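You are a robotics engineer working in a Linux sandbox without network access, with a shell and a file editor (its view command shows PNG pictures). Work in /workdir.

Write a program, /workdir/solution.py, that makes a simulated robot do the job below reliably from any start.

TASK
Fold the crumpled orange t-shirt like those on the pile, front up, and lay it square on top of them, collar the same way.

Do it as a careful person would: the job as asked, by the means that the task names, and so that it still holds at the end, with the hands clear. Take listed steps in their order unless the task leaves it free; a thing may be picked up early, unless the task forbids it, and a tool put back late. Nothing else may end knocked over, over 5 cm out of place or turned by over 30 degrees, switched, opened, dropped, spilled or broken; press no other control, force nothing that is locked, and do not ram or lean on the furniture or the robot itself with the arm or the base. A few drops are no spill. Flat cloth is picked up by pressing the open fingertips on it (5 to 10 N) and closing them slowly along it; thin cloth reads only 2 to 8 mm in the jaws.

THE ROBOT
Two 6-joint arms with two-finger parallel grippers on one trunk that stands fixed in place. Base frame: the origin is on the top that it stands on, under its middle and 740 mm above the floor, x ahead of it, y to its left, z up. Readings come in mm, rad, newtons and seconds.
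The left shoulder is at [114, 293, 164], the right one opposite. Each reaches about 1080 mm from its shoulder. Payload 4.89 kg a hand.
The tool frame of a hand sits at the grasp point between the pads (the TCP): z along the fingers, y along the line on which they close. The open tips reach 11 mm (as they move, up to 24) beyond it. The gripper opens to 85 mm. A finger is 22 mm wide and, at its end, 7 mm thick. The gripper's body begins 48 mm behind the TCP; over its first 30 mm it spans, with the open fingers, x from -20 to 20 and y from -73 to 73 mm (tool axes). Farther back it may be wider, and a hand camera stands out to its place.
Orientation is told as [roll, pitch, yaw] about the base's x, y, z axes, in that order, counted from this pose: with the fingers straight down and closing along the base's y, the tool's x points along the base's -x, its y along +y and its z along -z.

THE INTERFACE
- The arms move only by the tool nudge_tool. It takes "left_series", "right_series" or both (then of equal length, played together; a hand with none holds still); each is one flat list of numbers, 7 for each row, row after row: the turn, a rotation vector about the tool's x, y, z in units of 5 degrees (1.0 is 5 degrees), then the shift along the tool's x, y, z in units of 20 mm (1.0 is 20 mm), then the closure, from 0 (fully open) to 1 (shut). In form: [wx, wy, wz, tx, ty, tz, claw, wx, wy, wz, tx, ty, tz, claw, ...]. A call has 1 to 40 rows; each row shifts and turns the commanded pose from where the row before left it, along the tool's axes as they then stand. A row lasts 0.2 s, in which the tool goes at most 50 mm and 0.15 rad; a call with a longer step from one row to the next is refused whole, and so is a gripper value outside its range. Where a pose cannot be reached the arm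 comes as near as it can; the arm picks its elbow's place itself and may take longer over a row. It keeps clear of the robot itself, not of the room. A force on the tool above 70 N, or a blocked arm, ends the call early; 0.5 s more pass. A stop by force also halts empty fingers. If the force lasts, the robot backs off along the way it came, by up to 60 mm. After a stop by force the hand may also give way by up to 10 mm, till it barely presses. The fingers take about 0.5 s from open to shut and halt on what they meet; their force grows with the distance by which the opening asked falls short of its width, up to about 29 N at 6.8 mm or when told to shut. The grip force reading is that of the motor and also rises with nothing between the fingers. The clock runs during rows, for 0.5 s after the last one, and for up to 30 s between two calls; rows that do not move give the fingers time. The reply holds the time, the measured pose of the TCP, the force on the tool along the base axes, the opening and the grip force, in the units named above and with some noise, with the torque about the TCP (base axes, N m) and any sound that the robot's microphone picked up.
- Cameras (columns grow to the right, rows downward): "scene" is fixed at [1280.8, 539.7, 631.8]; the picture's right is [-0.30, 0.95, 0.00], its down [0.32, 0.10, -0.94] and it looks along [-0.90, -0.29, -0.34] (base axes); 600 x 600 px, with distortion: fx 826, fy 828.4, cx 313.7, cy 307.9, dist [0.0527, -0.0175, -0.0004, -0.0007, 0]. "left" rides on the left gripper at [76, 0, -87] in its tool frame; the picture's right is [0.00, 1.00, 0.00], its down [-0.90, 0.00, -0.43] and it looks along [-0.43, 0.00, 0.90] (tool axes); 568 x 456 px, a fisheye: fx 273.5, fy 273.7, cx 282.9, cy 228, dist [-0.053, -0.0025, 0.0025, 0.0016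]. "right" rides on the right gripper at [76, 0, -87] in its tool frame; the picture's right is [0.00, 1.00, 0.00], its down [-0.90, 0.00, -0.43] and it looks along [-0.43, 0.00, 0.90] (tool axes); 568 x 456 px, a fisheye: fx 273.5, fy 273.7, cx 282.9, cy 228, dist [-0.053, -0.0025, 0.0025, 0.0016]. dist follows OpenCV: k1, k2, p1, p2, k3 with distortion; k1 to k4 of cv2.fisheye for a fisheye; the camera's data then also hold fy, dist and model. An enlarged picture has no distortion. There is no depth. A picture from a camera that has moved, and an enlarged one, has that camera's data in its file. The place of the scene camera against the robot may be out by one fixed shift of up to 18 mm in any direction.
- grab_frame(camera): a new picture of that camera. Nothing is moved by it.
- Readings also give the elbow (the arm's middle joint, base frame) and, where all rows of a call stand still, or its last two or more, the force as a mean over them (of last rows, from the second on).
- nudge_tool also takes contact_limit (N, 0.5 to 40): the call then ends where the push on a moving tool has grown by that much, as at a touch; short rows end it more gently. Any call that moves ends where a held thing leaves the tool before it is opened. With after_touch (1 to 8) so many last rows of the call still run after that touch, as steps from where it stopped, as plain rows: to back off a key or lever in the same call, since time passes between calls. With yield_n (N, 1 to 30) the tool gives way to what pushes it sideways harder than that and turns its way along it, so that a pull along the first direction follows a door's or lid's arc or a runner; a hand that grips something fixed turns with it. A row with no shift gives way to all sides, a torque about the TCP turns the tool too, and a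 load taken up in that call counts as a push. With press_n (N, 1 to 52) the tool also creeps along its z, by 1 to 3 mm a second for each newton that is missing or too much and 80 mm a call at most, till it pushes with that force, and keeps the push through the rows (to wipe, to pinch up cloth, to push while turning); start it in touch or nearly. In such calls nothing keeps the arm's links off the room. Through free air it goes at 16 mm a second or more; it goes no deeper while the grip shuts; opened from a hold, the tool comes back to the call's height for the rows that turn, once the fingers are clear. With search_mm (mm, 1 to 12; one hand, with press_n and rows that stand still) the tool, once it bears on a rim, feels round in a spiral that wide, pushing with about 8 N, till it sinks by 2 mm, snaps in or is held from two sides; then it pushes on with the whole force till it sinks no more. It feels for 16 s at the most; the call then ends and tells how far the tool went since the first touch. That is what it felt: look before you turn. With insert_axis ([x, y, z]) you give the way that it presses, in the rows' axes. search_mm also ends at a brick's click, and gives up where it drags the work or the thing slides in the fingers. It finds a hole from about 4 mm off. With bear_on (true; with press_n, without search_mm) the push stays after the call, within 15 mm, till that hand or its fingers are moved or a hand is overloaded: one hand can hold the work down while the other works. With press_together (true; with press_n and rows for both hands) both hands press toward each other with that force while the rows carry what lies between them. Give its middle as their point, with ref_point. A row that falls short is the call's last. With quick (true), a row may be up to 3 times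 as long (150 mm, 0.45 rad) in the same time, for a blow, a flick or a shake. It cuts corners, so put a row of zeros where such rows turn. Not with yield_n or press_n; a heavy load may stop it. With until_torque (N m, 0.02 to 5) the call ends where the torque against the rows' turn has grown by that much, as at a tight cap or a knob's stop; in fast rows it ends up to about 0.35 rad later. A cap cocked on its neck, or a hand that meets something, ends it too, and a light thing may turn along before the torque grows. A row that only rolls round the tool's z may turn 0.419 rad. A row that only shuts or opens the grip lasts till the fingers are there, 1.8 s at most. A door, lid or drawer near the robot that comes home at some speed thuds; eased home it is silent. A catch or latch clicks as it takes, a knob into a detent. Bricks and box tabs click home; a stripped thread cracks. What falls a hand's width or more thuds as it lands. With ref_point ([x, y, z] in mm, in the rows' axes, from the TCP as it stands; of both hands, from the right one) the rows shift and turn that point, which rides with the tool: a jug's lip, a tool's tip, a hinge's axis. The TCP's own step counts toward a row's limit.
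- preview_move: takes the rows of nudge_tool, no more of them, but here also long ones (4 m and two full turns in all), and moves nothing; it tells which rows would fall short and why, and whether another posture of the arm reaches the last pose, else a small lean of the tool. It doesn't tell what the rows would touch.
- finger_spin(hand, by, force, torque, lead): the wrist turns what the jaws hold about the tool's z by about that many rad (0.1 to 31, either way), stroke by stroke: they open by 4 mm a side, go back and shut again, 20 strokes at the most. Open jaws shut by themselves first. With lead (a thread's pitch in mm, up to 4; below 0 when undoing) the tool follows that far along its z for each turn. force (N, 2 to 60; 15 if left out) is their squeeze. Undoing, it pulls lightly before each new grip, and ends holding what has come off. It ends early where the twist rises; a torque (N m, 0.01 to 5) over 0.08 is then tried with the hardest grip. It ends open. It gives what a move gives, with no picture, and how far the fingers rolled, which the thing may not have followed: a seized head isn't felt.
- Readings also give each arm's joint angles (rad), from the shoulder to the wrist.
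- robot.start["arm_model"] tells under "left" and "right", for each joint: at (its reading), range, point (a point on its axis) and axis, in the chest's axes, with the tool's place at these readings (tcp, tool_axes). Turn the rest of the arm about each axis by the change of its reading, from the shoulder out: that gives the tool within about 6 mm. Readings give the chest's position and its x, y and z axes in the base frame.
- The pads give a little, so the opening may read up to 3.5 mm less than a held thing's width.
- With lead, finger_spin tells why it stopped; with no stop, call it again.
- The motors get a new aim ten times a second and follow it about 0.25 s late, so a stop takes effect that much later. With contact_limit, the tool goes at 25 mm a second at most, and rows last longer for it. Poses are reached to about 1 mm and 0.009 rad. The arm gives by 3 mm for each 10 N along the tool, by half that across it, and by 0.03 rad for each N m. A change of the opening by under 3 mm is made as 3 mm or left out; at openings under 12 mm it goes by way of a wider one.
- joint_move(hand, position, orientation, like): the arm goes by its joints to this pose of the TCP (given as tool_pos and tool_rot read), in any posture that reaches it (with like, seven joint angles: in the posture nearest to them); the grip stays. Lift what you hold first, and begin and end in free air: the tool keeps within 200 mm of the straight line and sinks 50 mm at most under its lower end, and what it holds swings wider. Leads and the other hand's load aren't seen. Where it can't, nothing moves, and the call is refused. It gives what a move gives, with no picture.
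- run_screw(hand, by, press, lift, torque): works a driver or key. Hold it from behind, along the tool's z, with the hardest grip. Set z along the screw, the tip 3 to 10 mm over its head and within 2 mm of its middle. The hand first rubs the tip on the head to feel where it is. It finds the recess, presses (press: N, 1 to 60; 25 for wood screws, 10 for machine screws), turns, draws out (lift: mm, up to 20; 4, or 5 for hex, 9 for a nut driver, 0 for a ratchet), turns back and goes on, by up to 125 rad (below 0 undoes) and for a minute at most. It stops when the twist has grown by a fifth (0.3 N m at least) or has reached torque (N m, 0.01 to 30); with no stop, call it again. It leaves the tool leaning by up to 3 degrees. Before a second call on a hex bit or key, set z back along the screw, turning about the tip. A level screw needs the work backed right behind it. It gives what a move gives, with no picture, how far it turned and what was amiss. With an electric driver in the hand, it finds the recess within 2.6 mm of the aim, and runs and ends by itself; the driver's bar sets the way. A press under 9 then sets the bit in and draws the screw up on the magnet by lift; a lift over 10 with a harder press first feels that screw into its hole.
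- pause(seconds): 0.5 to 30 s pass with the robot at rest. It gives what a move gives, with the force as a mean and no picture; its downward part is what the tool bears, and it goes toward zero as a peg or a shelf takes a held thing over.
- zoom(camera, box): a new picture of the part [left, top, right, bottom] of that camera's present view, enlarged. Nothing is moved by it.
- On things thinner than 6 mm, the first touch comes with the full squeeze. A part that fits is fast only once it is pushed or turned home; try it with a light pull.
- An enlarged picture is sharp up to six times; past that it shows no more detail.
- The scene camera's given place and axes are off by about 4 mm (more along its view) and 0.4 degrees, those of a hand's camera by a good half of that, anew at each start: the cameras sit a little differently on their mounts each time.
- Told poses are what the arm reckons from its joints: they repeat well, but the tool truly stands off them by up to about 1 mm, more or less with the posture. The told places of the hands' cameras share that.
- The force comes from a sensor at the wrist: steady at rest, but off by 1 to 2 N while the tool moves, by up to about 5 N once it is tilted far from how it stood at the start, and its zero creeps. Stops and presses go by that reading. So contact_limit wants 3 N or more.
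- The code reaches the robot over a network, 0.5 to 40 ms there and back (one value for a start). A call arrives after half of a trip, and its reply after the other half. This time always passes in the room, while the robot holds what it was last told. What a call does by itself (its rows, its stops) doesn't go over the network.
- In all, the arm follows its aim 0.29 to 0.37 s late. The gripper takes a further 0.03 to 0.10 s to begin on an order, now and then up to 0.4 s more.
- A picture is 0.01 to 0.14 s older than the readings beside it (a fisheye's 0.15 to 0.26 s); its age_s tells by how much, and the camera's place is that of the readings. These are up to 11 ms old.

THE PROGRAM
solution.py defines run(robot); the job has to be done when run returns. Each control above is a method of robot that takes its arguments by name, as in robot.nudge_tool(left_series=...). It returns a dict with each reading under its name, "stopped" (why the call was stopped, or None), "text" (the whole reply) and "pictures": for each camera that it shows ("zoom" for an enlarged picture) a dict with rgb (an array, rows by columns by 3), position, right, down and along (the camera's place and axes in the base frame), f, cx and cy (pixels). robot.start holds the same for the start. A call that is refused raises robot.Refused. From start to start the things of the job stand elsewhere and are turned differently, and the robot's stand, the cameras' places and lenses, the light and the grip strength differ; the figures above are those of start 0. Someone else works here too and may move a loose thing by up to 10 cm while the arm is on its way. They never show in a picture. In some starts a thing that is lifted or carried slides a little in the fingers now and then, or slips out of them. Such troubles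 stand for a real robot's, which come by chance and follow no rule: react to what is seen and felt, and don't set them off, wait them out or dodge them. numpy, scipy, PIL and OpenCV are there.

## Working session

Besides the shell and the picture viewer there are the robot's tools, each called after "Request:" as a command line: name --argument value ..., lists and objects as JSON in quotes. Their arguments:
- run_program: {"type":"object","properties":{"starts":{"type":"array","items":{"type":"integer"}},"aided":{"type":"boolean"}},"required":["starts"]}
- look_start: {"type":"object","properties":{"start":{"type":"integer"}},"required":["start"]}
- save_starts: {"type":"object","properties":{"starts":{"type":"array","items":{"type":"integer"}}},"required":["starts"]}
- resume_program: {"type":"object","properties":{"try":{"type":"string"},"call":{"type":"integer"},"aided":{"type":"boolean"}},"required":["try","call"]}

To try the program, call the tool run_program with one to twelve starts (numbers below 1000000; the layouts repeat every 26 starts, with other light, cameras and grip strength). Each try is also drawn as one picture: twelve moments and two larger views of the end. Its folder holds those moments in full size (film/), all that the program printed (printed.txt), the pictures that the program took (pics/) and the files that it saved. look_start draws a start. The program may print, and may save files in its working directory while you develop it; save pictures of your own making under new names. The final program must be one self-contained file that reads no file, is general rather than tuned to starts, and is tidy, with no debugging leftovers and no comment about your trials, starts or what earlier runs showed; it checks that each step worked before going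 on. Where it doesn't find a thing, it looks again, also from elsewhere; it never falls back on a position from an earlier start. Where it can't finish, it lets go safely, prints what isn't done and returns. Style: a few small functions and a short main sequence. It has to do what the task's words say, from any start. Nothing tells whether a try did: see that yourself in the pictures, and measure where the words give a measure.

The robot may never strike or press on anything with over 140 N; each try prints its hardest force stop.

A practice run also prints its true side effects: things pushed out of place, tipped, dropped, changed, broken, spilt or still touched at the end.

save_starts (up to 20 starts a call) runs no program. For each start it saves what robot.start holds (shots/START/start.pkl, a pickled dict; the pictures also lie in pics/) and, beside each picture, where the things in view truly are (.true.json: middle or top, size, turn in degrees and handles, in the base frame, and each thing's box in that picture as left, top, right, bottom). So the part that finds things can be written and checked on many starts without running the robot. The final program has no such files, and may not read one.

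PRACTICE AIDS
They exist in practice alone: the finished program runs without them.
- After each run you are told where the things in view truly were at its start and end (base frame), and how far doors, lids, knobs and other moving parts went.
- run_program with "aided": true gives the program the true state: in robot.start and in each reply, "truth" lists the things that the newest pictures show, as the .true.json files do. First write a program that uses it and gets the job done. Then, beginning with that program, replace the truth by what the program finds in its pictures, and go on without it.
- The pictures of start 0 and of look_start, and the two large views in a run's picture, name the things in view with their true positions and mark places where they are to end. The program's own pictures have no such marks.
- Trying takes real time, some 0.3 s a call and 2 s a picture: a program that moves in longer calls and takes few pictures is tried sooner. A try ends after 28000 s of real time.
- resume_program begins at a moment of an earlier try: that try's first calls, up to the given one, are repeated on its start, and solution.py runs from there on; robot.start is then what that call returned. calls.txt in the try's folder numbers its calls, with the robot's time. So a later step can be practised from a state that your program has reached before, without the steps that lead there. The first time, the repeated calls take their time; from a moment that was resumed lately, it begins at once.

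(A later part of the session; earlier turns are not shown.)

```bash
cd /workdir && cat src/f_fold.py src/g_stack.py
```

```text
# ---------------------------------------------------------------- folding

SHIRT_LENGTH, STRIPE_LENGTH, NECK_WIDTH = 670, 300, 150
INNER_CREASE = 120
# The side folds roll open a little later on; the taper keeps the hem's half hidden under the front.
ROLL_OUT, TAPER = 10, 14


def line_end(shirt, through, direction):
    return end_of(shirt.points, through, direction, 3) - 21 * direction


def side_line(shirt, collar_hand):
    """The ends of a line just inside the side that lies flat."""
    hem = shirt.points[np.argmax(shirt.points @ [1, -SIDE[collar_hand]])]
    body = shirt.points[shirt.points[:, 0] < hem[0] + 40]
    corners = {collar_hand: body[np.argmax(body @ [1, SIDE[collar_hand] / 2])], OTHER[collar_hand]: hem}
    ends = {hand: line_end(shirt, corners[hand] - vec(30, 0), vec(0, side)) for hand, side in SIDE.items()}
    require(shirt.area > 120000 and norm(ends["left"] - ends["right"]) > 430, "the shirt does not lie open")
    return ends


def fold_line(shirt, collar_hand, width):
    """The ends of the outer lengthwise fold, which lies square to the stripes; None unless the front is up and flat."""
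    if len(shirt.stripes) < 600:
        return None
    stripes = shirt.stripes[shirt.stripes[:, 0] > shirt.stripes[:, 0].max() - 150]
    along = square_to(stripes, vec(0, 1))
    out, down = -left_of(along), -SIDE[collar_hand] * along
    through = out * (np.percentile(stripes @ out, 99) + 3 - (STRIPE_LENGTH - width) / 2) + along * (stripes @ along).mean()
    hem = end_of(shirt.points, through + 10 * out, down, 3) - end_of(shirt.points, through - 60 * out, down, 3)
    down = -SIDE[collar_hand] * unit(along + left_of(unit(hem)))
    shoulder = shirt.points[abs((shirt.points - through) @ out + (width - NECK_WIDTH) / 2) < 25]
    neck_tip = shoulder[np.argsort(shoulder @ down)[:8]].mean(0)
    ends = {collar_hand: line_end(shirt, neck_tip + out * (width - NECK_WIDTH) / 2, -down),
            OTHER[collar_hand]: line_end(shirt, through - out * TAPER / 2, down)}
    return ends if norm(ends["left"] - ends["right"]) > 565 else None


@insistent
def take_side(arms, collar_hand, width):
    """Pinches both ends of the first fold, or else of the free side, and tells whether it was the fold."""
    shirt = find_shirt(arms, 5)
    fold = fold_line(shirt, collar_hand, width)
    ends = fold or side_line(shirt, collar_hand)
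    pinch(arms, ends, {hand: pinch_options(unit(ends[hand] - ends[OTHER[hand]])) for hand in HANDS})
    return fold is not None


def turn_front_up(arms, collar_hand, edge, width):
    """Turns the shirt over from side to side until it is held by its first fold, front up."""
    span = lift_side(arms, 440)
    require(span > 540, "the shirt's side is not held by its ends")
    for _ in range(4):
        lay_open(arms, edge, span)
        at_fold = take_side(arms, collar_hand, width)
        span = lift_side(arms, arms.span() + 15)
        if at_fold:
            return
    raise Setback("the shirt's front does not show")


def fold_sides(arms, collar_hand, edge, width):
    """Lays the hanging shirt down in a zigzag, with both sides under it."""
    span, inner, hem_hand = arms.span() - 3, np.clip(edge - width, 100, INNER_CREASE), OTHER[collar_hand]

    def leg(x, z, lean, toe, step=35):
        return Leg(held_out(arms, inner + x, width - TAPER + z, span, lean, toe, TAPER * SIDE[collar_hand]), step)

    down = held_out(arms, inner + width, 32, span, 40)
    down[hem_hand] = down[hem_hand]._replace(position=down[hem_hand].position - TAPER * EX)
    arms.move(leg(270, 270, 0, 0, 48), leg(120, 120, 35, -10), leg(0, 0, 60, -15), leg(100, -80, 45, -10), Leg(down, 35))
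    release(arms, HANDS)


def checked_shape(patch, length, width):
    shape = folded_shape(patch)
    require(abs(shape.length - length) < 0.08 * length and abs(shape.width - width) < 27
            and patch.area > 0.82 * shape.length * shape.width, "a fold did not come out square")
    return shape


@insistent
def take_cross_fold(arms, collar_hand, edge, pile):
    """Pinches both ends of the cross fold, and tells the direction toward the collar."""
    strip = find_shirt(arms, 15)
    shape = checked_shape(strip, SHIRT_LENGTH, pile.width - ROLL_OUT - TAPER / 2)
    along = shape.collar * np.sign(shape.collar[1])
    up, out = SIDE[collar_hand] * along, -left_of(along)
    middle = shape.centre + up * (shape.length / 2 - pile.length)
    # A slight slant of the fold keeps the hem's half from peeping out at the outer side.
    out = unit(out + up * (0.023 - 0.37 * square_to(strip.stripes, up) @ out))
    ends = {hand: end_of(strip.points, middle, way) - 30 * way for hand, way in ((collar_hand, out), (OTHER[collar_hand], -out))}
    ends[collar_hand][0] = min(ends[collar_hand][0], edge - 12)
    pinch(arms, ends, dict.fromkeys(HANDS, pinch_options(-out)))
    return up


def fold_half(arms, up):
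    """Rolls the cross fold up over the collar and back, which lays the hem's half under the front."""
    start = {hand: arms.pose(hand) for hand in HANDS}

    def leg(ahead, z, lean, step):
        return Leg(arms.fitted({hand: Goal(at(pose.position[:2] + (ahead - 105) * up, z), tilted(pose.axes, up, lean))
                                for hand, pose in start.items()}), step)

    arms.move(leg(45, 130, 0, 38), leg(260, 177, -5, 45), leg(400, 316, 10, 45), leg(180, 261, 25, 85), leg(70, 140, 20, 55),
              leg(10, 36, 0, 40), leg(-5, 34, 0, 25))
    release(arms, HANDS)


# ---------------------------------------------------------------- stacking

PILE_HEIGHT = 39
STRIPES_MIDDLE, STRIPES_DEPTH = 256, 87
NEAREST, REACH = 204, 1088
CARRY_SPAN, PULL_SPAN = 190, 232
# The folded shirt is carried by a pleat, with a flap left free at the collar, and let go near the pile's brink.
PLEAT, FLAP, BRINK = 84, 80, 28
# The cross fold is pinched a bite inside its crease, and flops on a little when it is let go.
BITE, FLOP = 13, 18


def sides_of(shape, pile):
    """For each hand, the direction toward the side of the folded shirt that it carries."""
    return {hand: side * np.sign(pile.collar[0]) * left_of(shape.collar) for hand, side in SIDE.items()}


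def stretched_options(pile, tilts, toes, facing=1):
    """The tool's axes for the arm that reaches across to the pile."""
    ways = [heading(SIDE[pile_hand(pile)] * (90 + toe)) for toe in toes]
    return [tilted(tool_axes(-EZ, at(facing * way, 0)), way, tilt) for way in ways for tilt in tilts]


def reach_range(y, span):
    """The least and the most x at which the hands, a span apart, can work on a pile that lies at a y."""
    across = abs(y) - span / 2 - SHOULDER[1]
    return np.interp(abs(y), [674, 724], [228, 208]), SHOULDER[0] + np.sqrt(max(0, REACH ** 2 - across ** 2))


def within_reach(pile, place, lines, span):
    """The nearest place for the pile where both hands reach the lines that far from its middle toward its collar."""
    x, y = place
    for offset in np.multiply(lines, pile.collar[0]):
        x = np.clip(x + offset, *reach_range(y, span)) - offset
    return vec(x, y)


def push_pile(arms, bench, place):
    """Slides the pile along its length to a place, with the sides of the open fingers."""
    pile, hand, across = bench.pile, pile_hand(bench.pile), left_of(bench.pile.collar)
    ahead, aside = [pile.collar, across] @ (place - pile.centre)
    if abs(ahead) < 22:
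        return
    way = np.sign(ahead) * pile.collar
    course = way + np.clip(aside / abs(ahead), -0.14, 0.14) * across
    touch = pile.centre - (pile.length / 2 + 14) * course
    touch[1] = SIDE[hand] * max(abs(touch[1]), 677 if touch[0] < 150 else 0)
    points = np.linspace(touch - 45 * way, touch + abs(ahead) * course, 5)
    options, axes = pinch_options(-way) + pinch_options(way), []
    for first in (0, 0, 1, 2, 3):
        axes.append(arms.choose({hand: [*map(column, points[first:])]}, {hand: options})[hand])
        options = pinch_options(unit(axes[0][:2, 0]))

    def tips(index, height, short=0):
        return {hand: tips_at(points[index] - short * way, axes[index], OPEN, height)}

    arms.travel(tips(0, 160), Leg(tips(0, 60)), *[Leg(tips(index, 4), 22) for index in range(5)],
                Leg(tips(4, 12, 15)), Leg(tips(4, 150, 15)))
    bench.pile = pile._replace(centre=pile.centre + abs(ahead) * course)


def draw_pile_near(arms, bench):
    """Slides the pile to where both hands reach its collar, as far as the bench bears it."""
    pile = bench.pile = locate_pile(arms, bench.pile)
    bench.home = pile.centre if bench.home is None else bench.home
    lines = FLOP - pile.length / 2, pile.length / 2 - BRINK
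    place = within_reach(pile, vec(pile.centre[0], np.clip(pile.centre[1], -712, 712)), lines, CARRY_SPAN)
    place[0] = min(place[0], bench.edge - 76)
    push_pile(arms, bench, place)
    bench.pile = locate_pile(arms, bench.pile)
    require(abs(bench.pile.centre[0] - place[0]) < 35, "the pile did not slide")


@insistent
def take_packet(arms, pile):
    """Pinches all layers at both sides of the chest; tells the shirt's rectangle and each side's length below the stripes."""
    packet = find_shirt(arms, 10)
    shape = checked_shape(packet, pile.length, pile.width)
    middle = shape.centre + (shape.length / 2 - FLAP - PLEAT / 2) * shape.collar
    sides, points, tails = sides_of(shape, pile), {}, {}
    for hand, side in sides.items():
        points[hand] = end_of(packet.points, middle, side) - (38 - 5 * side[0]) * side
        line = shape.centre + 110 * side
        stripes = packet.stripes[abs((packet.stripes - line) @ side) < 20]
        require(len(stripes) > 30, "the stripes do not run across the folded shirt")
        tails[hand] = (stripes.mean(0) - end_of(packet.points, line, -shape.collar)) @ shape.collar - STRIPES_DEPTH / 2
    inward = min(sides.values(), key=lambda side: side[0])
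    pinch(arms, points, dict.fromkeys(HANDS, pinch_options(inward)), PLEAT, 5)
    return shape, tails


def carried(arms, pile, facing, span, middle, z, collar, pitch=0):
    """Goals that hold the folded shirt level. The fingers lean toward its collar, and toe in where an arm has to stretch."""
    sides, near = sides_of(pile._replace(collar=collar), pile), pile_hand(pile)
    tips = {hand: at(middle + side * span / 2, z) for hand, side in sides.items()}
    upright, *leaning = pinch_options(facing * sides[near])
    options = dict.fromkeys(HANDS, [tilted(upright, collar, pitch + more) for more in (0, 15, -15, 30)] + [upright, *leaning])
    options[OTHER[near]] = options[near] + stretched_options(pile, [70], range(-10, 61, 2), facing)
    axes = arms.choose(tips, options, 14, tip_reach(SHUT))
    return {hand: Goal(tips[hand] - tip_reach(SHUT) * axes[hand][:, 2], axes[hand]) for hand in HANDS}


def let_go_over_pile(arms, pile):
    """Lets go, and brings the arm that reached across back to its own side."""
    release(arms, HANDS, 60, 20, 40)
    hand = OTHER[pile_hand(pile)]
    arms.travel({hand: overhead(hand, x=450, y=0)})


def lay_on_pile(arms, shape, pile):
    """Carries the hanging shirt over the pile and lays it down with its collar hanging over the pile's."""
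    tips = [(arms.position(hand) + tip_reach(SHUT) * arms.axes(hand)[:, 2])[:2] for hand in HANDS]
    grip, span, drop = np.mean(tips, 0), norm(tips[0] - tips[1]) - 3, shape.length - FLAP - PLEAT
    last = pile.centre + (pile.length / 2 - BRINK) * pile.collar
    last[0] = max(last[0], NEAREST)
    last += 5 * left_of(shape.collar)[0] * left_of(pile.collar) + 6 * sides_of(pile, pile)[pile_hand(pile)]
    hold = partial(carried, arms, pile, -np.sign(sides_of(shape, pile)[pile_hand(pile)][0]), span)

    def over_pile(short, z, step):
        return flight(hold(last - short * pile.collar, PILE_HEIGHT + z, pile.collar, 40 - short / 4), step)

    arms.move(Leg(hold(grip - 35 * shape.collar, 115, shape.collar), 35),
              Leg(hold(grip - 110 * shape.collar, drop + 70, shape.collar), 45),
              Leg(hold(vec(370, 0.15 * last[1]), drop + 100, unit(shape.collar + pile.collar)), 50),
              Leg(hold(vec(440, 0.45 * last[1]), drop + 100, pile.collar), 60),
              flight(hold(vec(420, 0.8 * last[1]), drop + 100, pile.collar), 60), over_pile(160, drop + 35, 35), rest(0.6))
    require(all(map(arms.holds, HANDS)), "the shirt slipped out of a hand")
    arms.move(over_pile(110, drop - 35, 35), over_pile(55, 115, 35), over_pile(20, 100, 30), over_pile(0, 88, 25),
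              over_pile(0, 42, 25))
    let_go_over_pile(arms, pile)


def pile_under(top, pile):
    """The pile's rectangle, told from the end of it that still shows."""
    back, across = -pile.collar, left_of(pile.collar)
    inside = end_of(top.points, pile.centre, back, 60) - 35 * back
    middle = (end_of(top.points, inside, across) + end_of(top.points, inside, -across)) / 2
    left, right = (end_of(top.points, middle + offset * across, back) for offset in (100, -100))
    collar = left_of(unit(right - left))
    found = pile._replace(centre=(left + right) / 2 + pile.length / 2 * collar, collar=collar)
    require(norm(found.centre - pile.centre) < 35 and collar @ pile.collar > 0.98, "the pile's end does not show")
    return found


def upper_stripes(stripes, pile):
    """Leaves out the stripes of the shirt below."""
    require(len(stripes) > 30, "the shirt's stripes do not show on the pile")
    return stripes[stripes @ pile.collar > (stripes @ pile.collar).max() - STRIPES_DEPTH - 30]


@insistent
def pull_straight(arms, pile, tails):
    """Draws the cross fold to the pile's end, which brings the collar up and takes out the pleat."""
    near, sides, back = pile_hand(pile), sides_of(pile, pile), -pile.collar
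    stripes = upper_stripes(look_at_pile(arms, pile, PILE_HEIGHT + 6).stripes, pile)
    middle = pile.centre + np.percentile((stripes - pile.centre) @ sides[near], [2, 98]).mean() * sides[near]
    starts = {hand: end_of(stripes, middle + PULL_SPAN / 2 * side, back) + (tails[hand] - BITE) * back
              for hand, side in sides.items()}
    ends = {hand: pile.centre + PULL_SPAN / 2 * side + (pile.length / 2 - FLOP) * back for hand, side in sides.items()}
    stretch_out = ends[OTHER[near]] - (SHOULDER * mirror(OTHER[near]))[:2]
    ends[OTHER[near]] -= max(norm(stretch_out) - REACH + 8, 0) * unit(stretch_out)
    options = {near: pinch_options(-sides[near]),
               OTHER[near]: stretched_options(pile, (50, 60, 70), sorted(range(-9, 61, 3), key=abs))}
    pinch(arms, starts, options, 50, PILE_HEIGHT + vec(*[4 if hand == near else 1 for hand in starts]))
    options[near] += [tilted(axes, -EX, lean) for axes in options[near] for lean in (20, 40, 55)]

    def leg(part, height, step):
        points = {hand: at(starts[hand] + part * (ends[hand] - starts[hand]), PILE_HEIGHT + height) for hand in HANDS}
        alike = {hand: sorted(options[hand], key=lambda axes: -np.sum(axes * arms.axes(hand))) for hand in HANDS}
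        axes = arms.choose(points, alike, 10, tip_reach(SHUT))
        return Leg({hand: tips_at(points[hand], axes[hand], SHUT, points[hand][2]) for hand in HANDS}, step)

    arms.move(leg(0.15, 22, 20), leg(0.5, 22, 20), leg(0.88, 22, 20), leg(1, 10, 12))
    let_go_over_pile(arms, pile)


def lies_square(arms, pile):
    """Tells whether the shirt's outline and stripes lie where the pile's do."""
    top = look_at_pile(arms, pile, PILE_HEIGHT + 14)
    frame = np.column_stack([pile.collar, left_of(pile.collar)])
    overhang = abs((top.outline - pile.centre) @ frame) - vec(pile.length, pile.width) / 2
    stripes = np.percentile((upper_stripes(top.stripes, pile) - pile.centre) @ frame, [1, 99], axis=0).mean(0)
    return max(overhang.max(), *abs(stripes - vec(pile.length / 2 - STRIPES_MIDDLE, 0))) < 24


def pat_smooth(arms, pile):
    """Presses the shoulders and the cross fold flat with the fingertips."""
    hand = pile_hand(pile)
    spots = np.array([[0.33, 0.34], [0.33, -0.34], [-0.42, -0.38], [-0.42, 0], [-0.42, 0.38]])
    spots = pile.centre + spots @ [pile.length * pile.collar, pile.width * left_of(pile.collar)]
    options = pinch_options(vec(-1, 0)) + pinch_options(vec(1, 0))
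    axes = arms.choose({hand: [column(spot, 60) for spot in spots]}, {hand: options})[hand]

    def tips(spot, height):
        return {hand: tips_at(spot, axes, 40, PILE_HEIGHT + height)}

    pats = [leg for spot in spots for leg in (Leg(tips(spot, 60)), Leg(tips(spot, 9), 26), rest(0.2), Leg(tips(spot, 60), 60))]
    arms.travel(tips(spots[0], 90), *pats)


def stack(arms, bench):
    draw_pile_near(arms, bench)
    shape, tails = take_packet(arms, bench.pile)
    lay_on_pile(arms, shape, bench.pile)
    push_pile(arms, bench, within_reach(bench.pile, bench.home, (50, FLOP - bench.pile.length / 2), PULL_SPAN))
    pile = bench.pile = pile_under(look_at_pile(arms, bench.pile, PILE_HEIGHT + 6), bench.pile)
    for _ in range(2):
        with suppress(Miss):
            pull_straight(arms, pile, tails)
        if lies_square(arms, pile):
            with suppress(Setback):
                pat_smooth(arms, pile)
            return
    raise Setback("the shirt does not lie square on the pile")


# ---------------------------------------------------------------- the job

ATTEMPTS, LAST_START = 8, 400


def fold_and_stack(arms, bench):
    width = bench.pile.width - ROLL_OUT
    collar_hand = spread_diagonal(arms, keep_one_hold(arms) or pick_up(arms, bench), bench.edge)
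    lay_yoke(arms, collar_hand, bench.edge)
    take_shoulder(arms, collar_hand)
    turn_front_up(arms, collar_hand, bench.edge, width)
    fold_sides(arms, collar_hand, bench.edge, width + 3)
    fold_half(arms, take_cross_fold(arms, collar_hand, bench.edge, bench.pile))
    stack(arms, bench)


def persevere(arms, bench):
    """Begins the folding anew after each setback, and tells whether it came to its end."""
    for _ in range(ATTEMPTS):
        try:
            fold_and_stack(arms, bench)
            return True
        except Setback as trouble:
            print("Setback:", trouble)
            if arms.state["time"] > LAST_START:
                break
    return False


def put_down(arms, hand):
    """Lifts the shirt clear of the bench's edge and lowers it onto the bench."""
    high, low = vec(220, SIDE[hand] * 100, 880), vec(190, SIDE[hand] * 40, 130)
    arms.travel({hand: Goal(high, reaching(hand, high, 80, 20))}, rest(1))
    arms.travel({hand: Goal(low, reaching(hand, low, 0, 20))})
    release(arms, [hand])


def clear_up(arms, bench):
    """Puts down what is still held, slides the pile back to where it lay, and takes the hands away."""
    hand = keep_one_hold(arms)
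    if hand:
        put_down(arms, hand)
    if bench.home is not None:
        push_pile(arms, bench, bench.home)
        require(norm(look_at_pile(arms, bench.pile, PILE_HEIGHT).centre - bench.home) < 50, "the pile is not back in its place")


def run(robot):
    arms, done = Arms(robot), False
    try:
        bench = survey(arms)
        done = persevere(arms, bench)
        clear_up(arms, bench)
    except Setback as trouble:
        print("Given up:", trouble)
        with suppress(Setback):
            arms.move(Leg(dict.fromkeys(HANDS, Goal(opening=OPEN)), rows=3))
    print("The shirt lies folded on the pile." if done else "Not done: the shirt does not lie neatly folded on the pile.")
```

```bash
cd /workdir && cat dev/hooks.py dev/exp.py dev/build.sh dev/judge.py dev/brief.sh dev/sub.py dev/sheet.py; ls; ls runs 2>/dev/null | tail -30
```

```text
# ================================================================ development hooks
import os, re, time, pickle, traceback, functools
np.set_printoptions(suppress=True, precision=1, linewidth=200)
def _log(*a):
    with open('log.txt', 'a') as f: print(*a, file=f)
class _Spy:
    def __init__(s, robot):
        s.r = robot; s.start = robot.start; s.Refused = robot.Refused; s.n = 0; s.calls = 0; s.t0 = time.time(); s.stage = ''
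        if 'left_tool_pos' not in s.start: s.start = s.pause(seconds=0.5)
        s.st = s.start
    def truth(s, d):
        return next((t for t in d.get('truth', []) if t['name'] == 'orange t-shirt'), None)
    def note(s, tag, st, hands=HANDS):
        s.st = st; s.calls += 1
        extra = [l[:170] for l in st['text'].split('\n') if not l.startswith(('time', 'left_', 'right_', 'chest', 'left joints allow', 'right joints allow', 'stop', 'hardest'))]
        _log(f"  #{s.calls} {tag} t={st['time']} r={time.time()-s.t0:.0f}", *[f"{h[0].upper()}{np.round(st[h+'_tool_pos']).astype(int)} F{np.array(st[h+'_contact_force'])} w{st[h+'_width']}" for h in hands], (st['stopped'] or '')[:90], *extra)
        return st
    def nudge_tool(s, **a):
        hands = [h for h in HANDS if h + '_series' in a]
        st = s.note(f"mv{len(a[hands[0]+'_series'])//7}", s.r.nudge_tool(**a), hands)
        if s.stage in FILM and len(a[hands[0]+'_series']) > 56: s.grab_frame('scene')
        return st
    def pause(s, **a): return s.note('pause', s.r.pause(**a))
    def joint_move(s, **a): return s.note('jm', s.r.joint_move(**a))
    def keep(s, r, key, name):
        s.calls += 1
        d = dict(r['pictures'][key]); t = d['truth'] = s.truth(r); d['things'] = r.get('truth')
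        d['tcp'] = {h: (np.array(s.st[h + '_tool_pos']), np.array(s.st[h + '_tool_rot'])) for h in HANDS}
        pickle.dump(d, open(f'p{s.n:02d}_{name}_{s.stage}.pkl', 'wb'))
        _log(f'  #{s.calls} p{s.n:02d} {name}', *([np.array(t['own_corners'] + [t['neck']]).astype(int).tolist(), t['top_z']] if t and name != 'right' else [])); s.n += 1
        return r
    def grab_frame(s, camera): return s.keep(s.r.grab_frame(camera=camera), camera, camera)
    def zoom(s, **a): return s.keep(s.r.zoom(**a), 'zoom', 'zoom')
def _trace(name, stage):
    f = globals().get(name)
    if f is None: return
    @functools.wraps(f)
    def g(*a, **k):
        if stage: _log('==', name); _spy.stage = name
        r = f(*a, **k)
        if r is not None: _log(' ', name, '->', re.sub(r'\s+', ' ', re.sub(r'np\.float\d+|array', '', re.sub(r'(\.\d)\d+', r'\1', str(r))))[:200])
        return r
    globals()[name] = g
_is_clear = Arms.is_clear
def _why(self, paths, least):
    ok = _is_clear(self, paths, least)
    if ok and least < 0:
        Q = {h: joints_for(h, [p.position for p in paths[h]], [p.axes for p in paths[h]]) if h in paths else self.joints(h) for h in HANDS}; g = clearance_between(*Q.values())
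        if g.min() < 10: _log('  tight', round(g.min()), f'{g.argmin() + 1}/{len(g)}')
    if not ok:
        Q = {h: self.joints(h) for h in HANDS}; self.why = []
        for h, path in paths.items():
            Q[h] = joints_for(h, [p.position for p in path], [p.axes for p in path])
            m = {k: np.nan_to_num(v, nan=-999) for k, v in margins(h, Q[h], self.bounds).items()}; k = min(m, key=lambda k: m[k].min()); i = m[k].argmin()
            self.why.append((h, k, round(m[k][i]), f'{i}/{len(path)}', path[i].position, Q[h][i]))
        self.why.append(('between', clearance_between(*Q.values()).min())); _spy.why = self.why
    return ok
Arms.is_clear = _why
_require = require
def require(condition, trouble):
    if not condition: _log('  !!', trouble, *(getattr(_spy, 'why', []) if 'no room' in trouble else []))
    _require(condition, trouble)
FILM = ()
_run = run
def run(robot):
    global _spy
    _spy = _Spy(robot)
    for n in STAGES: _trace(n, True)
    for n in TRACED: _trace(n, False)
    try: experiment(_spy, int(re.findall(r'start(\d+)', os.getcwd())[0]))
    except Exception: _log(traceback.format_exc()[-700:])
    _log('END', _spy.st['time'])
STAGES = 'survey pick_up spread_diagonal lay_yoke take_shoulder lay_open take_side fold_sides take_cross_fold fold_half take_packet lay_on_pile inspect draw_pile_near push_pile pull_straight lies_square clear_up pat_smooth put_down finish'.split()
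TRACED = 'lowest_corner stretch side_line fold_line folded_shape bench_edge find_neck pile_under'.split()
FILM = ()
def corners_of(shape):
    return shape.centre + np.array([[1, 1], [1, -1], [-1, -1], [-1, 1]]) @ [shape.collar * shape.length / 2, left_of(shape.collar) * shape.width / 2]
def _zoom(arms, cam, v, pts):
    P = v.project(np.array(pts, float)); lo, hi = P.min(0), P.max(0); c, r = (lo + hi) / 2, (hi - lo).max() / 2
    size = np.array(v.rgb.shape[1::-1]) - 1; r = min(r, size.min() / 2); c = np.clip(c, r, size - r)
    try: arms.robot.zoom(camera=cam, box=[int(x) for x in [*(c - r), *(c + r)]])
    except Exception as e: _log('zoom', e)
def inspect(arms, pile, scene=True):
    hand = pile_hand(pile)
    arms.travel({hand: overhead(hand, x=max(pile.centre[0] + 190, 380), y=abs(pile.centre[1]), z=400, lean=25)}, rest(0.4))
    _zoom(arms, hand, arms.look(hand), lifted(pile.centre + 1.15 * (corners_of(pile) - pile.centre), 50))
    box = lifted(pile.centre + 1.1 * (corners_of(pile) - pile.centre), 50)
    if scene:
        _zoom(arms, OTHER[hand], arms.look(OTHER[hand]), box)
def watch(arms, pile):
    other = OTHER[pile_hand(pile)]; s = -SIDE[other]
    for p in [(520, 330, 250), (450, 200, 300), (400, 150, 300), (400, 0, 300)][2 * (s < 0):]:
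        p = vec(*p) * [1, s, 1]; d = unit(pile.centre - 40 * pile.collar - p[:2])
        axes = tilted(tool_axes(-EZ, at(d, 0)), d, 75)
        if arms.can(flight({other: Goal(p, axes, OPEN)})): arms.move(flight({other: Goal(p, axes, OPEN)})); break
    else: _log('no watch pose')
def finish(arms, bench):
    pile = bench.pile
    if bench.home is None: return
    watch(arms, pile); inspect(arms, pile); look_at_pile(arms, pile, 45)
    look_down(arms, [pile_hand(pile)], x=max(pile.centre[0] + 70, 250), y=abs(pile.centre[1]), z=400, lean=10)
_clear = clear_up
def clear_up(arms, bench):
    try: _clear(arms, bench)
    finally: finish(arms, bench)
def fail_once(name):
    f = globals()[name]
    def g(*a, **k):
        globals()[name] = f; require(False, 'forced before ' + name)
    globals()[name] = g
FORCED = {80: 'take_side', 85: 'draw_pile_near', 87: 'lies_square', 86: 'take_cross_fold'}
def experiment(robot, k):
    global LAST_START
    LAST_START = 230
    if k in FORCED: fail_once(FORCED[k]); LAST_START = 280 if FORCED[k] == 'lies_square' else 230
    _run(robot)
#!/bin/bash
cd /workdir; cat src/[a-z]_*.py > dev/main.py; cat dev/main.py dev/hooks.py dev/exp.py > solution.py
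"""judge.py runglob : the last top views of a try, carved against each other, in the true pile's frame"""
import sys,glob,pickle,os; sys.path.insert(0,'/workdir/dev')
from main import *
np.set_printoptions(suppress=True,precision=0,linewidth=200)
def judge(name,views,pile,top=None):
    c=heading(pile[2]+90); o=vec(*pile[:2])-8*c; F=np.array([-c,-left_of(c)])
    u,v=np.meshgrid(np.arange(-230,231.),np.arange(-200,201.),indexing='ij'); P=lifted(o+np.dstack([u,v])@F,52)
    M=[ndi.binary_fill_holes(morph(w.sample(w.orange,P)>.5,cv2.MORPH_CLOSE,40)) for w in views]; m=blobs(np.all(M,0),99)[0]
    w=views[0]; im=np.dstack([w.sample(w.rgb[...,k],P) for k in (2,1,0)]).astype(np.uint8).copy()
    cv2.rectangle(im,(60,55),(340,405),(255,0,0)); cv2.rectangle(im,(35,30),(365,430),(0,160,0))
    U,V=u[m],v[m]; rows=[(v[i][m[i]].min(),v[i][m[i]].max()) for i in range(110,380,10) if m[i].any()]; med=np.median(rows,0)
    t=f'{name} {np.ptp(U):.0f}x{np.ptp(V):.0f} top {-175-U.min():+.0f} end {U.max()-175:+.0f} sides {-140-V.min():+.0f} {V.max()-140:+.0f}'
    print(t,'median sides',med*[-1,1]-140,'fill %.2f'%(m.sum()/np.ptp(U)/np.ptp(V)),'top_z',top); cv2.putText(im,t,(3,14),0,.42,(0,255,255),1); return im
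def sheet(ims,cols=4):
    cols=min(cols,len(ims))
    while len(ims)%cols: ims.append(ims[0]*0)
    cv2.imwrite('/workdir/view/b.png',np.vstack([np.hstack(ims[i:i+cols]) for i in range(0,len(ims),cols)]))
if __name__=='__main__':
    ims=[]
    for r in sum([sorted(glob.glob(f'/workdir/runs/{x}')) for x in sys.argv[1].split(',')],[]):
        D=[pickle.load(open(f,'rb')) for f in sorted(glob.glob(r+'/p*_inspect.pkl'))]
        piles=[t for d in D for t in d.get('things') or [] if 'folded' in t['name'] and t['centre'][2]>20]
        if not piles or 'lies_square' not in open(r+'/log.txt').read(): continue
        ims.append(judge(r.split('start')[-1],[View(d) for d in D[::-1][:2]],[*piles[-1]['centre'][:2],piles[-1]['yaw']],D[-1]['truth']['top_z']))
    sheet(ims)
#!/bin/bash
for d in /workdir/runs/$1_*; do echo -n "${d##*start}: "; grep -E "^==|!!|stretch ->|END|fold_line|side_line|find_neck|folded_shape|^lay" $d/log.txt | tail -n +4 | sed -E 's/folded_shape -> Rectangle.*length=/[/; s/ width=//; s/(side_line|fold_line) -> .*/\1/; s/np.int64//; s/stretch ->//; s/find_neck ->//; s/ +/ /g; s/== (.{9}).*/\1/; s/== //' | cut -c1-70 | tr '\n' ';' | cut -c1-${2:-800}; echo; done
def sub(f,a,b,n=1):
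    f='/workdir/'+f; s=open(f).read(); assert a in s,(f,a); open(f,'w').write(s.replace(a,b,n))
def cut(f,a,b,new=''):
    f='/workdir/'+f; s=open(f).read(); i=s.index(a); j=s.index(b,i) if b else len(s); open(f,'w').write(s[:i]+new+s[j:])
import sys,glob,pickle,cv2,numpy as np,os
# usage: sheet.py run [pattern] [cols] [size]
run=sum([sorted(glob.glob(f'/workdir/runs/{x}')) for x in sys.argv[1].split(',')],[])
pat=sys.argv[2] if len(sys.argv)>2 else 'p*'
cols=int(sys.argv[3]) if len(sys.argv)>3 else 4
S=int(sys.argv[4]) if len(sys.argv)>4 else 420
ims=[]
for r in run:
  for f in sorted(set(sum([glob.glob(f'{r}/{p}.pkl') for p in pat.split(',')],[]))):
    im=pickle.load(open(f,'rb'))['rgb'][:,:,::-1]; k=S/max(im.shape[:2]); im=cv2.resize(im,None,fx=k,fy=k,interpolation=cv2.INTER_AREA)
    im=np.pad(im,((0,S-im.shape[0]),(0,S-im.shape[1]),(0,0)))
    cv2.putText(im,r.split('start')[-1]+' '+os.path.basename(f)[:-4],(4,16),0,0.5,(0,255,255),1); ims.append(im)
cols=min(cols,len(ims))
while len(ims)%cols: ims.append(ims[0]*0)
cv2.imwrite('/workdir/view/a.png',np.vstack([np.hstack(ims[i:i+cols]) for i in range(0,len(ims),cols)]))
dev
old
pics
runs
shots
solution.py
src
start0
view
025_start2
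025_start3
025_start6
025_start7
025_start8
025_start9
026_start52
026_start56
026_start59
026_start62
026_start63
026_start64
026_start70
026_start71
026_start72
026_start74
026_start75
026_start77
027_start101
027_start78
027_start79
027_start80
027_start82
027_start85
027_start86
027_start87
027_start89
027_start90
027_start92
027_start97
```

```bash
cd /workdir && cat dev/fake.py dev/mc.py; grep -n "def push_pile" -A32 old/src026/g_stack.py
```

```text
"""kinematic stand-in with crude pictures, for checking that the program's moves pass the guards"""
import sys,os,pickle,json,importlib; sys.path.insert(0,'/workdir/dev'); sys.path.insert(0,'/workdir')
import numpy as np, cv2
from scipy.spatial.transform import Rotation as Rot
from lib0 import Cam,unit,vec,R0
HANDS=('left','right'); norm=np.linalg.norm
def edge_of(k):
    k%=26; return 685 if k in(11,23) else 315 if k==4 else 365 if k==19 else 410 if k in(0,6,8,12,14,15,18,22,25) else 465
HALF=np.array([(0,19),(30,17),(55,10),(77,0),(90,15),(211,58),(370,170),(285,290),(237,280),(237,672)],float); SH=np.vstack([HALF,HALF[:0:-1]*[-1,1]])
def rect(u,a,b): return np.array([(-u,a),(u,a),(u,b),(-u,b)],float)
def stripes(u): return [rect(u,217,249),rect(u,271,304)]
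class Fake:
    Refused=ValueError
    def __init__(s,k,S):
        j=k if os.path.exists(f'/workdir/shots/{k}') else k%26
        s.start=pickle.load(open(f'/workdir/shots/{j}/start.pkl','rb')); s.heap=json.load(open(f'/workdir/shots/{j}/pics/000_scene.true.json'))['things'][0]
        s.st=dict(s.start); s.st['text']=''; s.S=S; s.E=edge_of(k); s.Y=724 if k%26 in(0,6,8,12,14,15,18,22,25,1,4,5) else 674; s.Y=-675 if s.E>600 else s.Y; s.px=133 if s.E>600 else s.E-201; s.laid=False; s.rays={}; s.last=None; s.stage=None; s.lays=0; s.opened=0; s.collar='right'; s.rng=np.random.default_rng(k); s.off=s.rng.uniform([50,-35,675],[110,35,752])
    def pose(s,h): return np.array(s.st[h+'_tool_pos']),Rot.from_euler('xyz',s.st[h+'_tool_rot']).as_matrix()@R0
    def sync(s):
        if s.stage!=s.S._spy.stage: s.stage=s.S._spy.stage; s.opened=0; s.lays+=s.stage=='lay_open'; s.laid|=s.stage=='lay_on_pile'
    def nudge_tool(s,**a):
        s.sync(); st=s.st=dict(s.st); hs=[h for h in HANDS if h+'_series' in a]; rows={h:np.reshape(a[h+'_series'],(-1,7)) for h in hs}; n=len(rows[hs[0]]); assert n<=40
        lim=(150,.45) if a.get('quick') else (50,.15)
        for i in range(n):
            if 'contact_limit' in a and len(hs)==2 and norm(s.pose('left')[0]-s.pose('right')[0])>{'spread_diagonal':785}.get(s.stage,630): break
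            for h in hs:
                p,R=s.pose(h); r=rows[h][i]
                assert norm(r[3:6])*20<=lim[0] and norm(np.radians(r[:3]*5))<=lim[1] and 0<=r[6]<=1,r
                p=p+R@r[3:6]*20; R=R@Rot.from_rotvec(np.radians(r[:3]*5)).as_matrix()
                if s.stage=='push_pile' and p[2]<40: s.px=max(s.px,p[0]+189) if p[0]<s.px else min(s.px,p[0]-189)
                if s.stage=='pull_straight' and p[2]<80: s.laid=False
                if st[h+'_width']==4 and r[6]<.9: s.opened+=1
                st[h+'_tool_pos']=p; st[h+'_tool_rot']=Rot.from_matrix(R@R0).as_euler('xyz'); st[h+'_width']=round(max(4,85*(1-r[6])),1)
        st['time']=round(st['time']+n*.2+.6,1)
        return st
    def zoom(s,**a): return {'pictures':{'zoom':s.start['pictures']['scene']}}
    def pause(s,seconds): s.st['time']+=seconds; return s.st
    def shapes(s):
        E=min(s.E,480); out=[]
        def put(poly,st,o,d,z): d=unit(d); A=np.array([[-d[1],d[0]],d]); out.append((poly@A+o,[x@A+o for x in st],z))
        d=vec(1 if s.E<600 else -1,.02); o=vec(s.px,s.Y)-177*d
        put(rect(140,0,355),stripes(141),o,d,33)
        if s.laid: put(rect(140,0,275),[x-[0,80] for x in stripes(141)],o-85*d,d,50)
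        g=s.stage
        inner=np.clip(E-273,100,120)+8; sh=105
        if g in('survey','pick_up') and max(s.pose(h)[0][2] for h in HANDS)<800: out.append((np.array(s.heap['corners'])[:,:2],[],5))
        t=1 if s.collar=='left' else -1
        if g=='take_shoulder': put(SH,stripes(145),vec(235 if E>350 else 180,40*t),vec(.91,-.42*t),5)
        if g=='take_side': put(np.maximum(SH,[-20,-99])*[t,1],[np.maximum(x,[30,-99])*[t,1] for x in stripes(150)]*(s.lays>(t>0)),vec(min(E,465)-257,340*t),vec(0,-t),5)
        if g=='take_cross_fold': put(rect(141,0,665),stripes(142),vec(inner+141,t*350),vec(0.01,-t),15)
        elif g=='take_packet': put(np.clip(SH,[-141,0],[141,346]),stripes(142),vec(inner+141,t*(330-sh)),vec(0.01,-t),20)
        return out
    def grab_frame(s,camera):
        s.sync(); d=dict(s.start['pictures'][camera])
        if camera=='scene': return {'pictures':{camera:d}}
        p,R=s.pose(camera); d.update(position=p+R@vec(76,0,-87),right=R[:,1],down=R@unit([-.9,0,-.43]),along=R@unit([-.43,0,.9]))
        c=Cam(d)
        if camera not in s.rays: s.rays[camera]=c.ray(np.dstack(np.indices(d['rgb'].shape[:2])[::-1]))@c.A.T
        v=s.rays[camera]@c.A; im=np.zeros(v.shape,np.uint8)+150
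        def on(z): return (c.p+v*((z-c.p[2])/np.minimum(v[...,2:],-1e-3)))[...,:2]
        if s.E<600: im[on(0)[...,0]<s.E]=180
        for poly,st,z in s.shapes():
            T=np.zeros((2400,2400),np.uint8); cv2.fillPoly(T,[(poly+1200).astype(np.int32)],1)
            for x in st: cv2.fillPoly(T,[(x+1200).astype(np.int32)],2)
            m=cv2.remap(T,np.clip(on(z)+1200,-5,3000).astype(np.float32),None,cv2.INTER_NEAREST); im[m==1]=(220,115,68); im[m==2]=210
        for h in HANDS:
            q=s.pose(h)[0]
            if q[2]>800:
                for t in np.arange(0,400,6.):
                    s.collar=h; z=s.pose(h)[1][:,2]*[1,1,0]; P=q-z*s.off[0]*(1-t/500)+np.cross(z,[0,0,1])*s.off[1]+vec(0,0,t-s.off[2]); cv2.circle(im,tuple(c.project(P).astype(int).tolist()),int((4+min(t*.5,60))*273/norm(P-c.p)),(150,75,45),-1)
        d['rgb']=im; return {'pictures':{camera:d}}
if __name__=='__main__':
    import solution
    for k in sys.argv[1:]:
        importlib.reload(solution)
        d=f'/tmp/f_start{k}'; os.system(f'rm -rf {d}; mkdir -p {d}'); os.chdir(d); r=Fake(int(k),solution); solution.run(r)
        L=open('log.txt').read().split('\n'); print(k,r.E,r.stage,L[-2],*[l for l in L if '!!' in l or ('Error' in l)][:3])
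import sys; sys.path.insert(0,'/workdir/dev'); sys.path.insert(0,'/workdir')
import pickle, numpy as np, time
from main import *
import main
np.set_printoptions(suppress=True,precision=2,linewidth=200)
class R: start=pickle.load(open('/workdir/shots/0/start.pkl','rb'))
class A(Arms):
    def play(s,paths,o):
        Q={h:joints_for(h,[p.position for p in paths[h]],[p.axes for p in paths[h]]) if h in paths else s.joints(h) for h in HANDS}
        g=clearance_between(*Q.values()); c=min(clearance(h,Q[h],s.bounds).min() for h in paths)
        if g.min()<10 or c<6: s.log.append(f"{s.stage}{s.n}:{g.min():.0f}@{g.argmin()+1}/{len(g)},{c:.0f}")
        s.n+=1
        for h,P in paths.items(): s.put(h,P[-1])
    def is_clear(self, paths, least):
        ok = Arms.is_clear(self, paths, least)
        if not ok and least<0:
            Q = {h: self.joints(h) for h in HANDS}
            for h, path in paths.items():
                Q[h] = joints_for(h, [p.position for p in path], [p.axes for p in path])
                m = {k: np.nan_to_num(v, nan=-999) for k, v in margins(h, Q[h], self.bounds).items()}; k = min(m, key=lambda k: m[k].min()); i = m[k].argmin()
                if m[k][i]<0: self.log.append(f'{h} {k} {m[k][i]:.0f} {i}/{len(path)} {path[i].position} {Q[h][i]}')
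            g=clearance_between(*Q.values()); self.log.append(f'between {g.min():.0f}@{g.argmin()}')
        return ok
    def put(s,h,g): s.state[h+'_tool_pos'],s.state[h+'_tool_rot']=g.position,Rot.from_matrix(g.axes@FINGERS_DOWN).as_euler('xyz'); s.opening[h]=g.opening; s.state[h+'_width']=max(g.opening,6)
def trial(edge,y,par,rng):
    a=A(R); a.bounds=[-255,900] if y>0 else [-550,660]; a.state=dict(a.state); a.log=[]
    def st(n): a.stage=n; a.n=0
    for h in HANDS: a.put(h,overhead(h))
    pile=Rectangle(vec(edge-197 if y>0 else 138,y+rng.uniform(-5,4)),heading((182 if y>0 else 0)+rng.uniform(-2,2)),rng.uniform(349,362),279); b=Bench(edge,pile,pile.centre)
    def loc(arms,p):
        arms.travel({pile_hand(p):overhead(pile_hand(p),x=max(p.centre[0]+140,340),y=abs(p.centre[1]),z=440)}); return p._replace(centre=vec(p.centre[0]+rng.uniform(-6,4),b.home[1]+rng.uniform(-8,2)))
    main.locate_pile=loc
    try:
        st('draw'); draw_pile_near(a,b); a.log.append(f'x{b.pile.centre[0]:.0f}')
        shape=Rectangle(vec(rng.uniform(250,280),60*par),heading(90*par+rng.uniform(-5,5)),rng.uniform(338,368),rng.uniform(276,300)); S=sides_of(shape,pile)
        for h in HANDS: a.put(h,Goal(at(shape.centre+50*shape.collar+(shape.width/2-38)*S[h],34),tool_axes(-EZ,at(min(S.values(),key=lambda s:s[0]),0)),0))
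        P={h:a.position(h)[:2] for h in HANDS}
        for h in HANDS: a.put(h,overhead(h))
        st("pack"); pinch(a,P,dict.fromkeys(HANDS,pinch_options(min(S.values(),key=lambda s:s[0]))),PLEAT,5); a.log.append(str([round(np.degrees(np.arcsin(a.axes(h)[0,2]))) for h in HANDS]))
        st('lay'); lay_on_pile(a,shape,b.pile)
        st('back'); push_pile(a, b, within_reach(b.pile, b.home, (50, 18 - b.pile.length / 2), PULL_SPAN))
        p=loc(a,b.pile); a.log.append(f'x{p.centre[0]:.0f}')
        class T: pass
        u,v=np.meshgrid(np.arange(-140,140,2),np.arange(0,80,2)); T.stripes=p.centre+np.outer(u+rng.uniform(-10,12),left_of(p.collar))+np.outer(v+52+rng.uniform(-8,8)+u*rng.uniform(-.08,.02),p.collar)
        main.look_at_pile=lambda *x:T; main.pile_under=lambda *x:p
        t=shape.length-295; st('pull'); b.pile=p; pull_straight(a,p,dict(left=t+4,right=t-4)); loc(a,p); st('pat'); pat_smooth(a,p); st('home'); push_pile(a,b,b.home)
    except Setback as e: a.log.append(f'!! {a.stage}{a.n} {e}')
    print(edge,y,par,*a.log)
if __name__=='__main__':
  rng=np.random.default_rng(0)
  for edge,y,n in ((465,674,3),(410,724,3),(465,724,2),(430,-677,2),(365,674,1),(315,724,1)):
    for par in (-1,1):
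      for _ in range(n): trial(edge,y,par,rng)
39:def push_pile(arms, bench, place):
40-    """Slides the pile along its length to a place, with the backs of the open fingers."""
41-    pile, hand, across = bench.pile, pile_hand(bench.pile), left_of(bench.pile.collar)
42-    ahead, aside = [pile.collar, across] @ (place - pile.centre)
43-    if abs(ahead) < 22:
44-        return
45-    way = np.sign(ahead) * pile.collar
46-    course = way + np.clip(aside / abs(ahead), -0.14, 0.14) * across
47-    touch = pile.centre - (pile.length / 2 + 12) * course
48-    touch[1] = SIDE[hand] * max(abs(touch[1]), 677 if touch[0] < 150 else 0)
49-    start, end = touch - 45 * way, touch + abs(ahead) * course
50-    axes = arms.choose({hand: [*map(column, np.linspace(start, end, 5))]}, {hand: pinch_options(-way) + pinch_options(way)})[hand]
51-
52-    def tips(point, height):
53-        return {hand: tips_at(point, axes, OPEN, height)}
54-
55-    arms.travel(tips(start, 160), Leg(tips(start, 60)), Leg(tips(start, 4), 26), Leg(tips(end, 4), 18),
56-                Leg(tips(end - 15 * way, 12)), Leg(tips(end - 15 * way, 150)))
57-    bench.pile = pile._replace(centre=pile.centre + abs(ahead) * course)
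58-
59-
60-def draw_pile_near(arms, bench):
61-    """Slides the pile to where both hands reach its collar."""
62-    pile = bench.pile = locate_pile(arms, bench.pile)
63-    bench.home = pile.centre if bench.home is None else bench.home
64-    lines = K["flop"] - pile.length / 2, pile.length / 2 - K["brink"]
65-    place = within_reach(pile, vec(pile.centre[0], np.clip(pile.centre[1], -712, 712)), lines, CARRY_SPAN)
66-    place[0] = min(place[0], bench.edge - 42)
67-    push_pile(arms, bench, place)
68-    bench.pile = locate_pile(arms, bench.pile)
69-    require(abs(bench.pile.centre[0] - place[0]) < 25, "the pile did not slide")
70-
71-
```

```bash
cd /workdir && for k in 87 101; do echo "--- $k"; grep -n -A5 "== push_pile" runs/027_start$k/log.txt | cut -c1-260; done; ls runs/027_start87 | head -80; cat runs/027_start87/printed.txt | tail -20
```

```text
--- 87
86:== push_pile
87-  #58 mv24 t=116.4 r=1805 L[174 676 161] F[0.7 0.5 0.2] w85.2 
88-  #59 mv8 t=118.6 r=1808 L[514 674 441] F[0.3 0.6 0.1] w85.2 
89-  #60 p17 left [[341, -127, 1], [240, -163, 1], [319, -103, 7], [201, -95, 26], [266, -208, 2]] 40.0
90-  folded_shape -> Rectangle(centre=([397.6, 675.9]), collar=([-1., -0.]), length=358.6, width=278.0)
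91-== take_packet
--
105:== push_pile
106-  #71 mv33 t=151.4 r=2586 L[486 680 160] F[ 0.1 -0.2  0.1] w85.2 
107-  #72 mv12 t=154.5 r=2590 L[419 673 440] F[0.4 0.2 0. ] w85.2 
108-  #73 p20 left [[99, 594, 34], [83, 691, 8], [75, 600, 48], [62, 720, 56], [96, 662, 3]] 78.0
109-  pile_under -> Rectangle(centre=([272.1, 668.8]), collar=([-1., -0.]), length=358.6, width=278.0)
110-== pull_straight
--
251:== push_pile
252-  #172 mv28 t=363.0 r=4804 L[ 54 674  30] F[ 1.4 -0.2  0.1] w85.2 stopped in row 18 (left hand): the force on the tool passed its limit at 70 N (the reading
253-  !! a move was stopped: stopped in row 18 (left hand): the force on the tool passed its limit at 70 N (the readings are from after the stop); the commanded pose is now the measured one
254-== clear_up
255:== push_pile
256-  #173 mv12 t=366.1 r=4808 L[425 672 438] F[ 0.7  0.3 -0.1] w85.2 
257-  #174 p45 left [[223, 147, 3], [332, 139, 4], [199, 87, 25], [329, 94, 16], [263, 202, 2]] 38.0
258-== finish
259-  #175 mv9 t=368.7 r=4812 R[519 330 250] F[ 0.  -4.5  1.2] w85.2 
260-== inspect
--- 101
187:== push_pile
188-  #127 mv31 t=260.4 r=3737 R[  34 -679   30] F[-2.4 -1.1  2.1] w86.8 stopped in row 23 (right hand): the force on the tool passed its limit at 70 N (the readin
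189-  !! a move was stopped: stopped in row 23 (right hand): the force on the tool passed its limit at 70 N (the readings are from after the stop); the commanded pose is now the measured one
190-== clear_up
191:== push_pile
192-  #128 mv10 t=263.1 r=3740 R[ 340 -670  439] F[0.2 0.2 0.5] w85.2 
193-  #129 p34 right
194-  !! the pile is not back in its place
195-== finish
196-  #130 mv5 t=265.2 r=3744 L[ 400 -150  300] F[ 0.6  0.2 -1.6] w85.2 
calls.txt
film
film.png
log.txt
p00_left_survey.pkl
p01_right_survey.pkl
p02_left_survey.pkl
p03_right_survey.pkl
p04_left_survey.pkl
p05_right_survey.pkl
p06_left_pick_up.pkl
p07_right_pick_up.pkl
p08_left_spread_diagonal.pkl
p09_left_spread_diagonal.pkl
p10_left_spread_diagonal.pkl
p11_right_take_shoulder.pkl
p12_left_take_side.pkl
p13_right_take_side.pkl
p14_left_take_cross_fold.pkl
p15_right_take_cross_fold.pkl
p16_left_draw_pile_near.pkl
p17_left_push_pile.pkl
p18_left_take_packet.pkl
p19_right_take_packet.pkl
p20_left_push_pile.pkl
p21_left_pull_straight.pkl
p22_left_pick_up.pkl
p23_right_pick_up.pkl
p24_left_pick_up.pkl
p25_right_pick_up.pkl
p26_left_pick_up.pkl
p27_right_spread_diagonal.pkl
p28_right_spread_diagonal.pkl
p29_right_spread_diagonal.pkl
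p30_left_spread_diagonal.pkl
p31_left_spread_diagonal.pkl
p32_left_spread_diagonal.pkl
p33_right_take_shoulder.pkl
p34_right_spread_diagonal.pkl
p35_right_spread_diagonal.pkl
p36_right_spread_diagonal.pkl
p37_left_take_shoulder.pkl
p38_left_take_side.pkl
p39_right_take_side.pkl
p40_left_take_side.pkl
p41_right_take_side.pkl
p42_left_take_cross_fold.pkl
p43_right_take_cross_fold.pkl
p44_left_draw_pile_near.pkl
p45_left_push_pile.pkl
p46_left_inspect.pkl
p47_zoom_inspect.pkl
p48_right_inspect.pkl
p49_zoom_inspect.pkl
p50_left_inspect.pkl
p51_left_inspect.pkl
pics
printed.txt
solution.py
Setback: forced before lies_square
Setback: the shoulders do not lie open
Setback: a move was stopped: stopped in row 18 (left hand): the force on the tool passed its limit at 70 N (the readings are from after the stop); the commanded pose is now the measured one
Not done: the shirt does not lie neatly folded on the pile.
```

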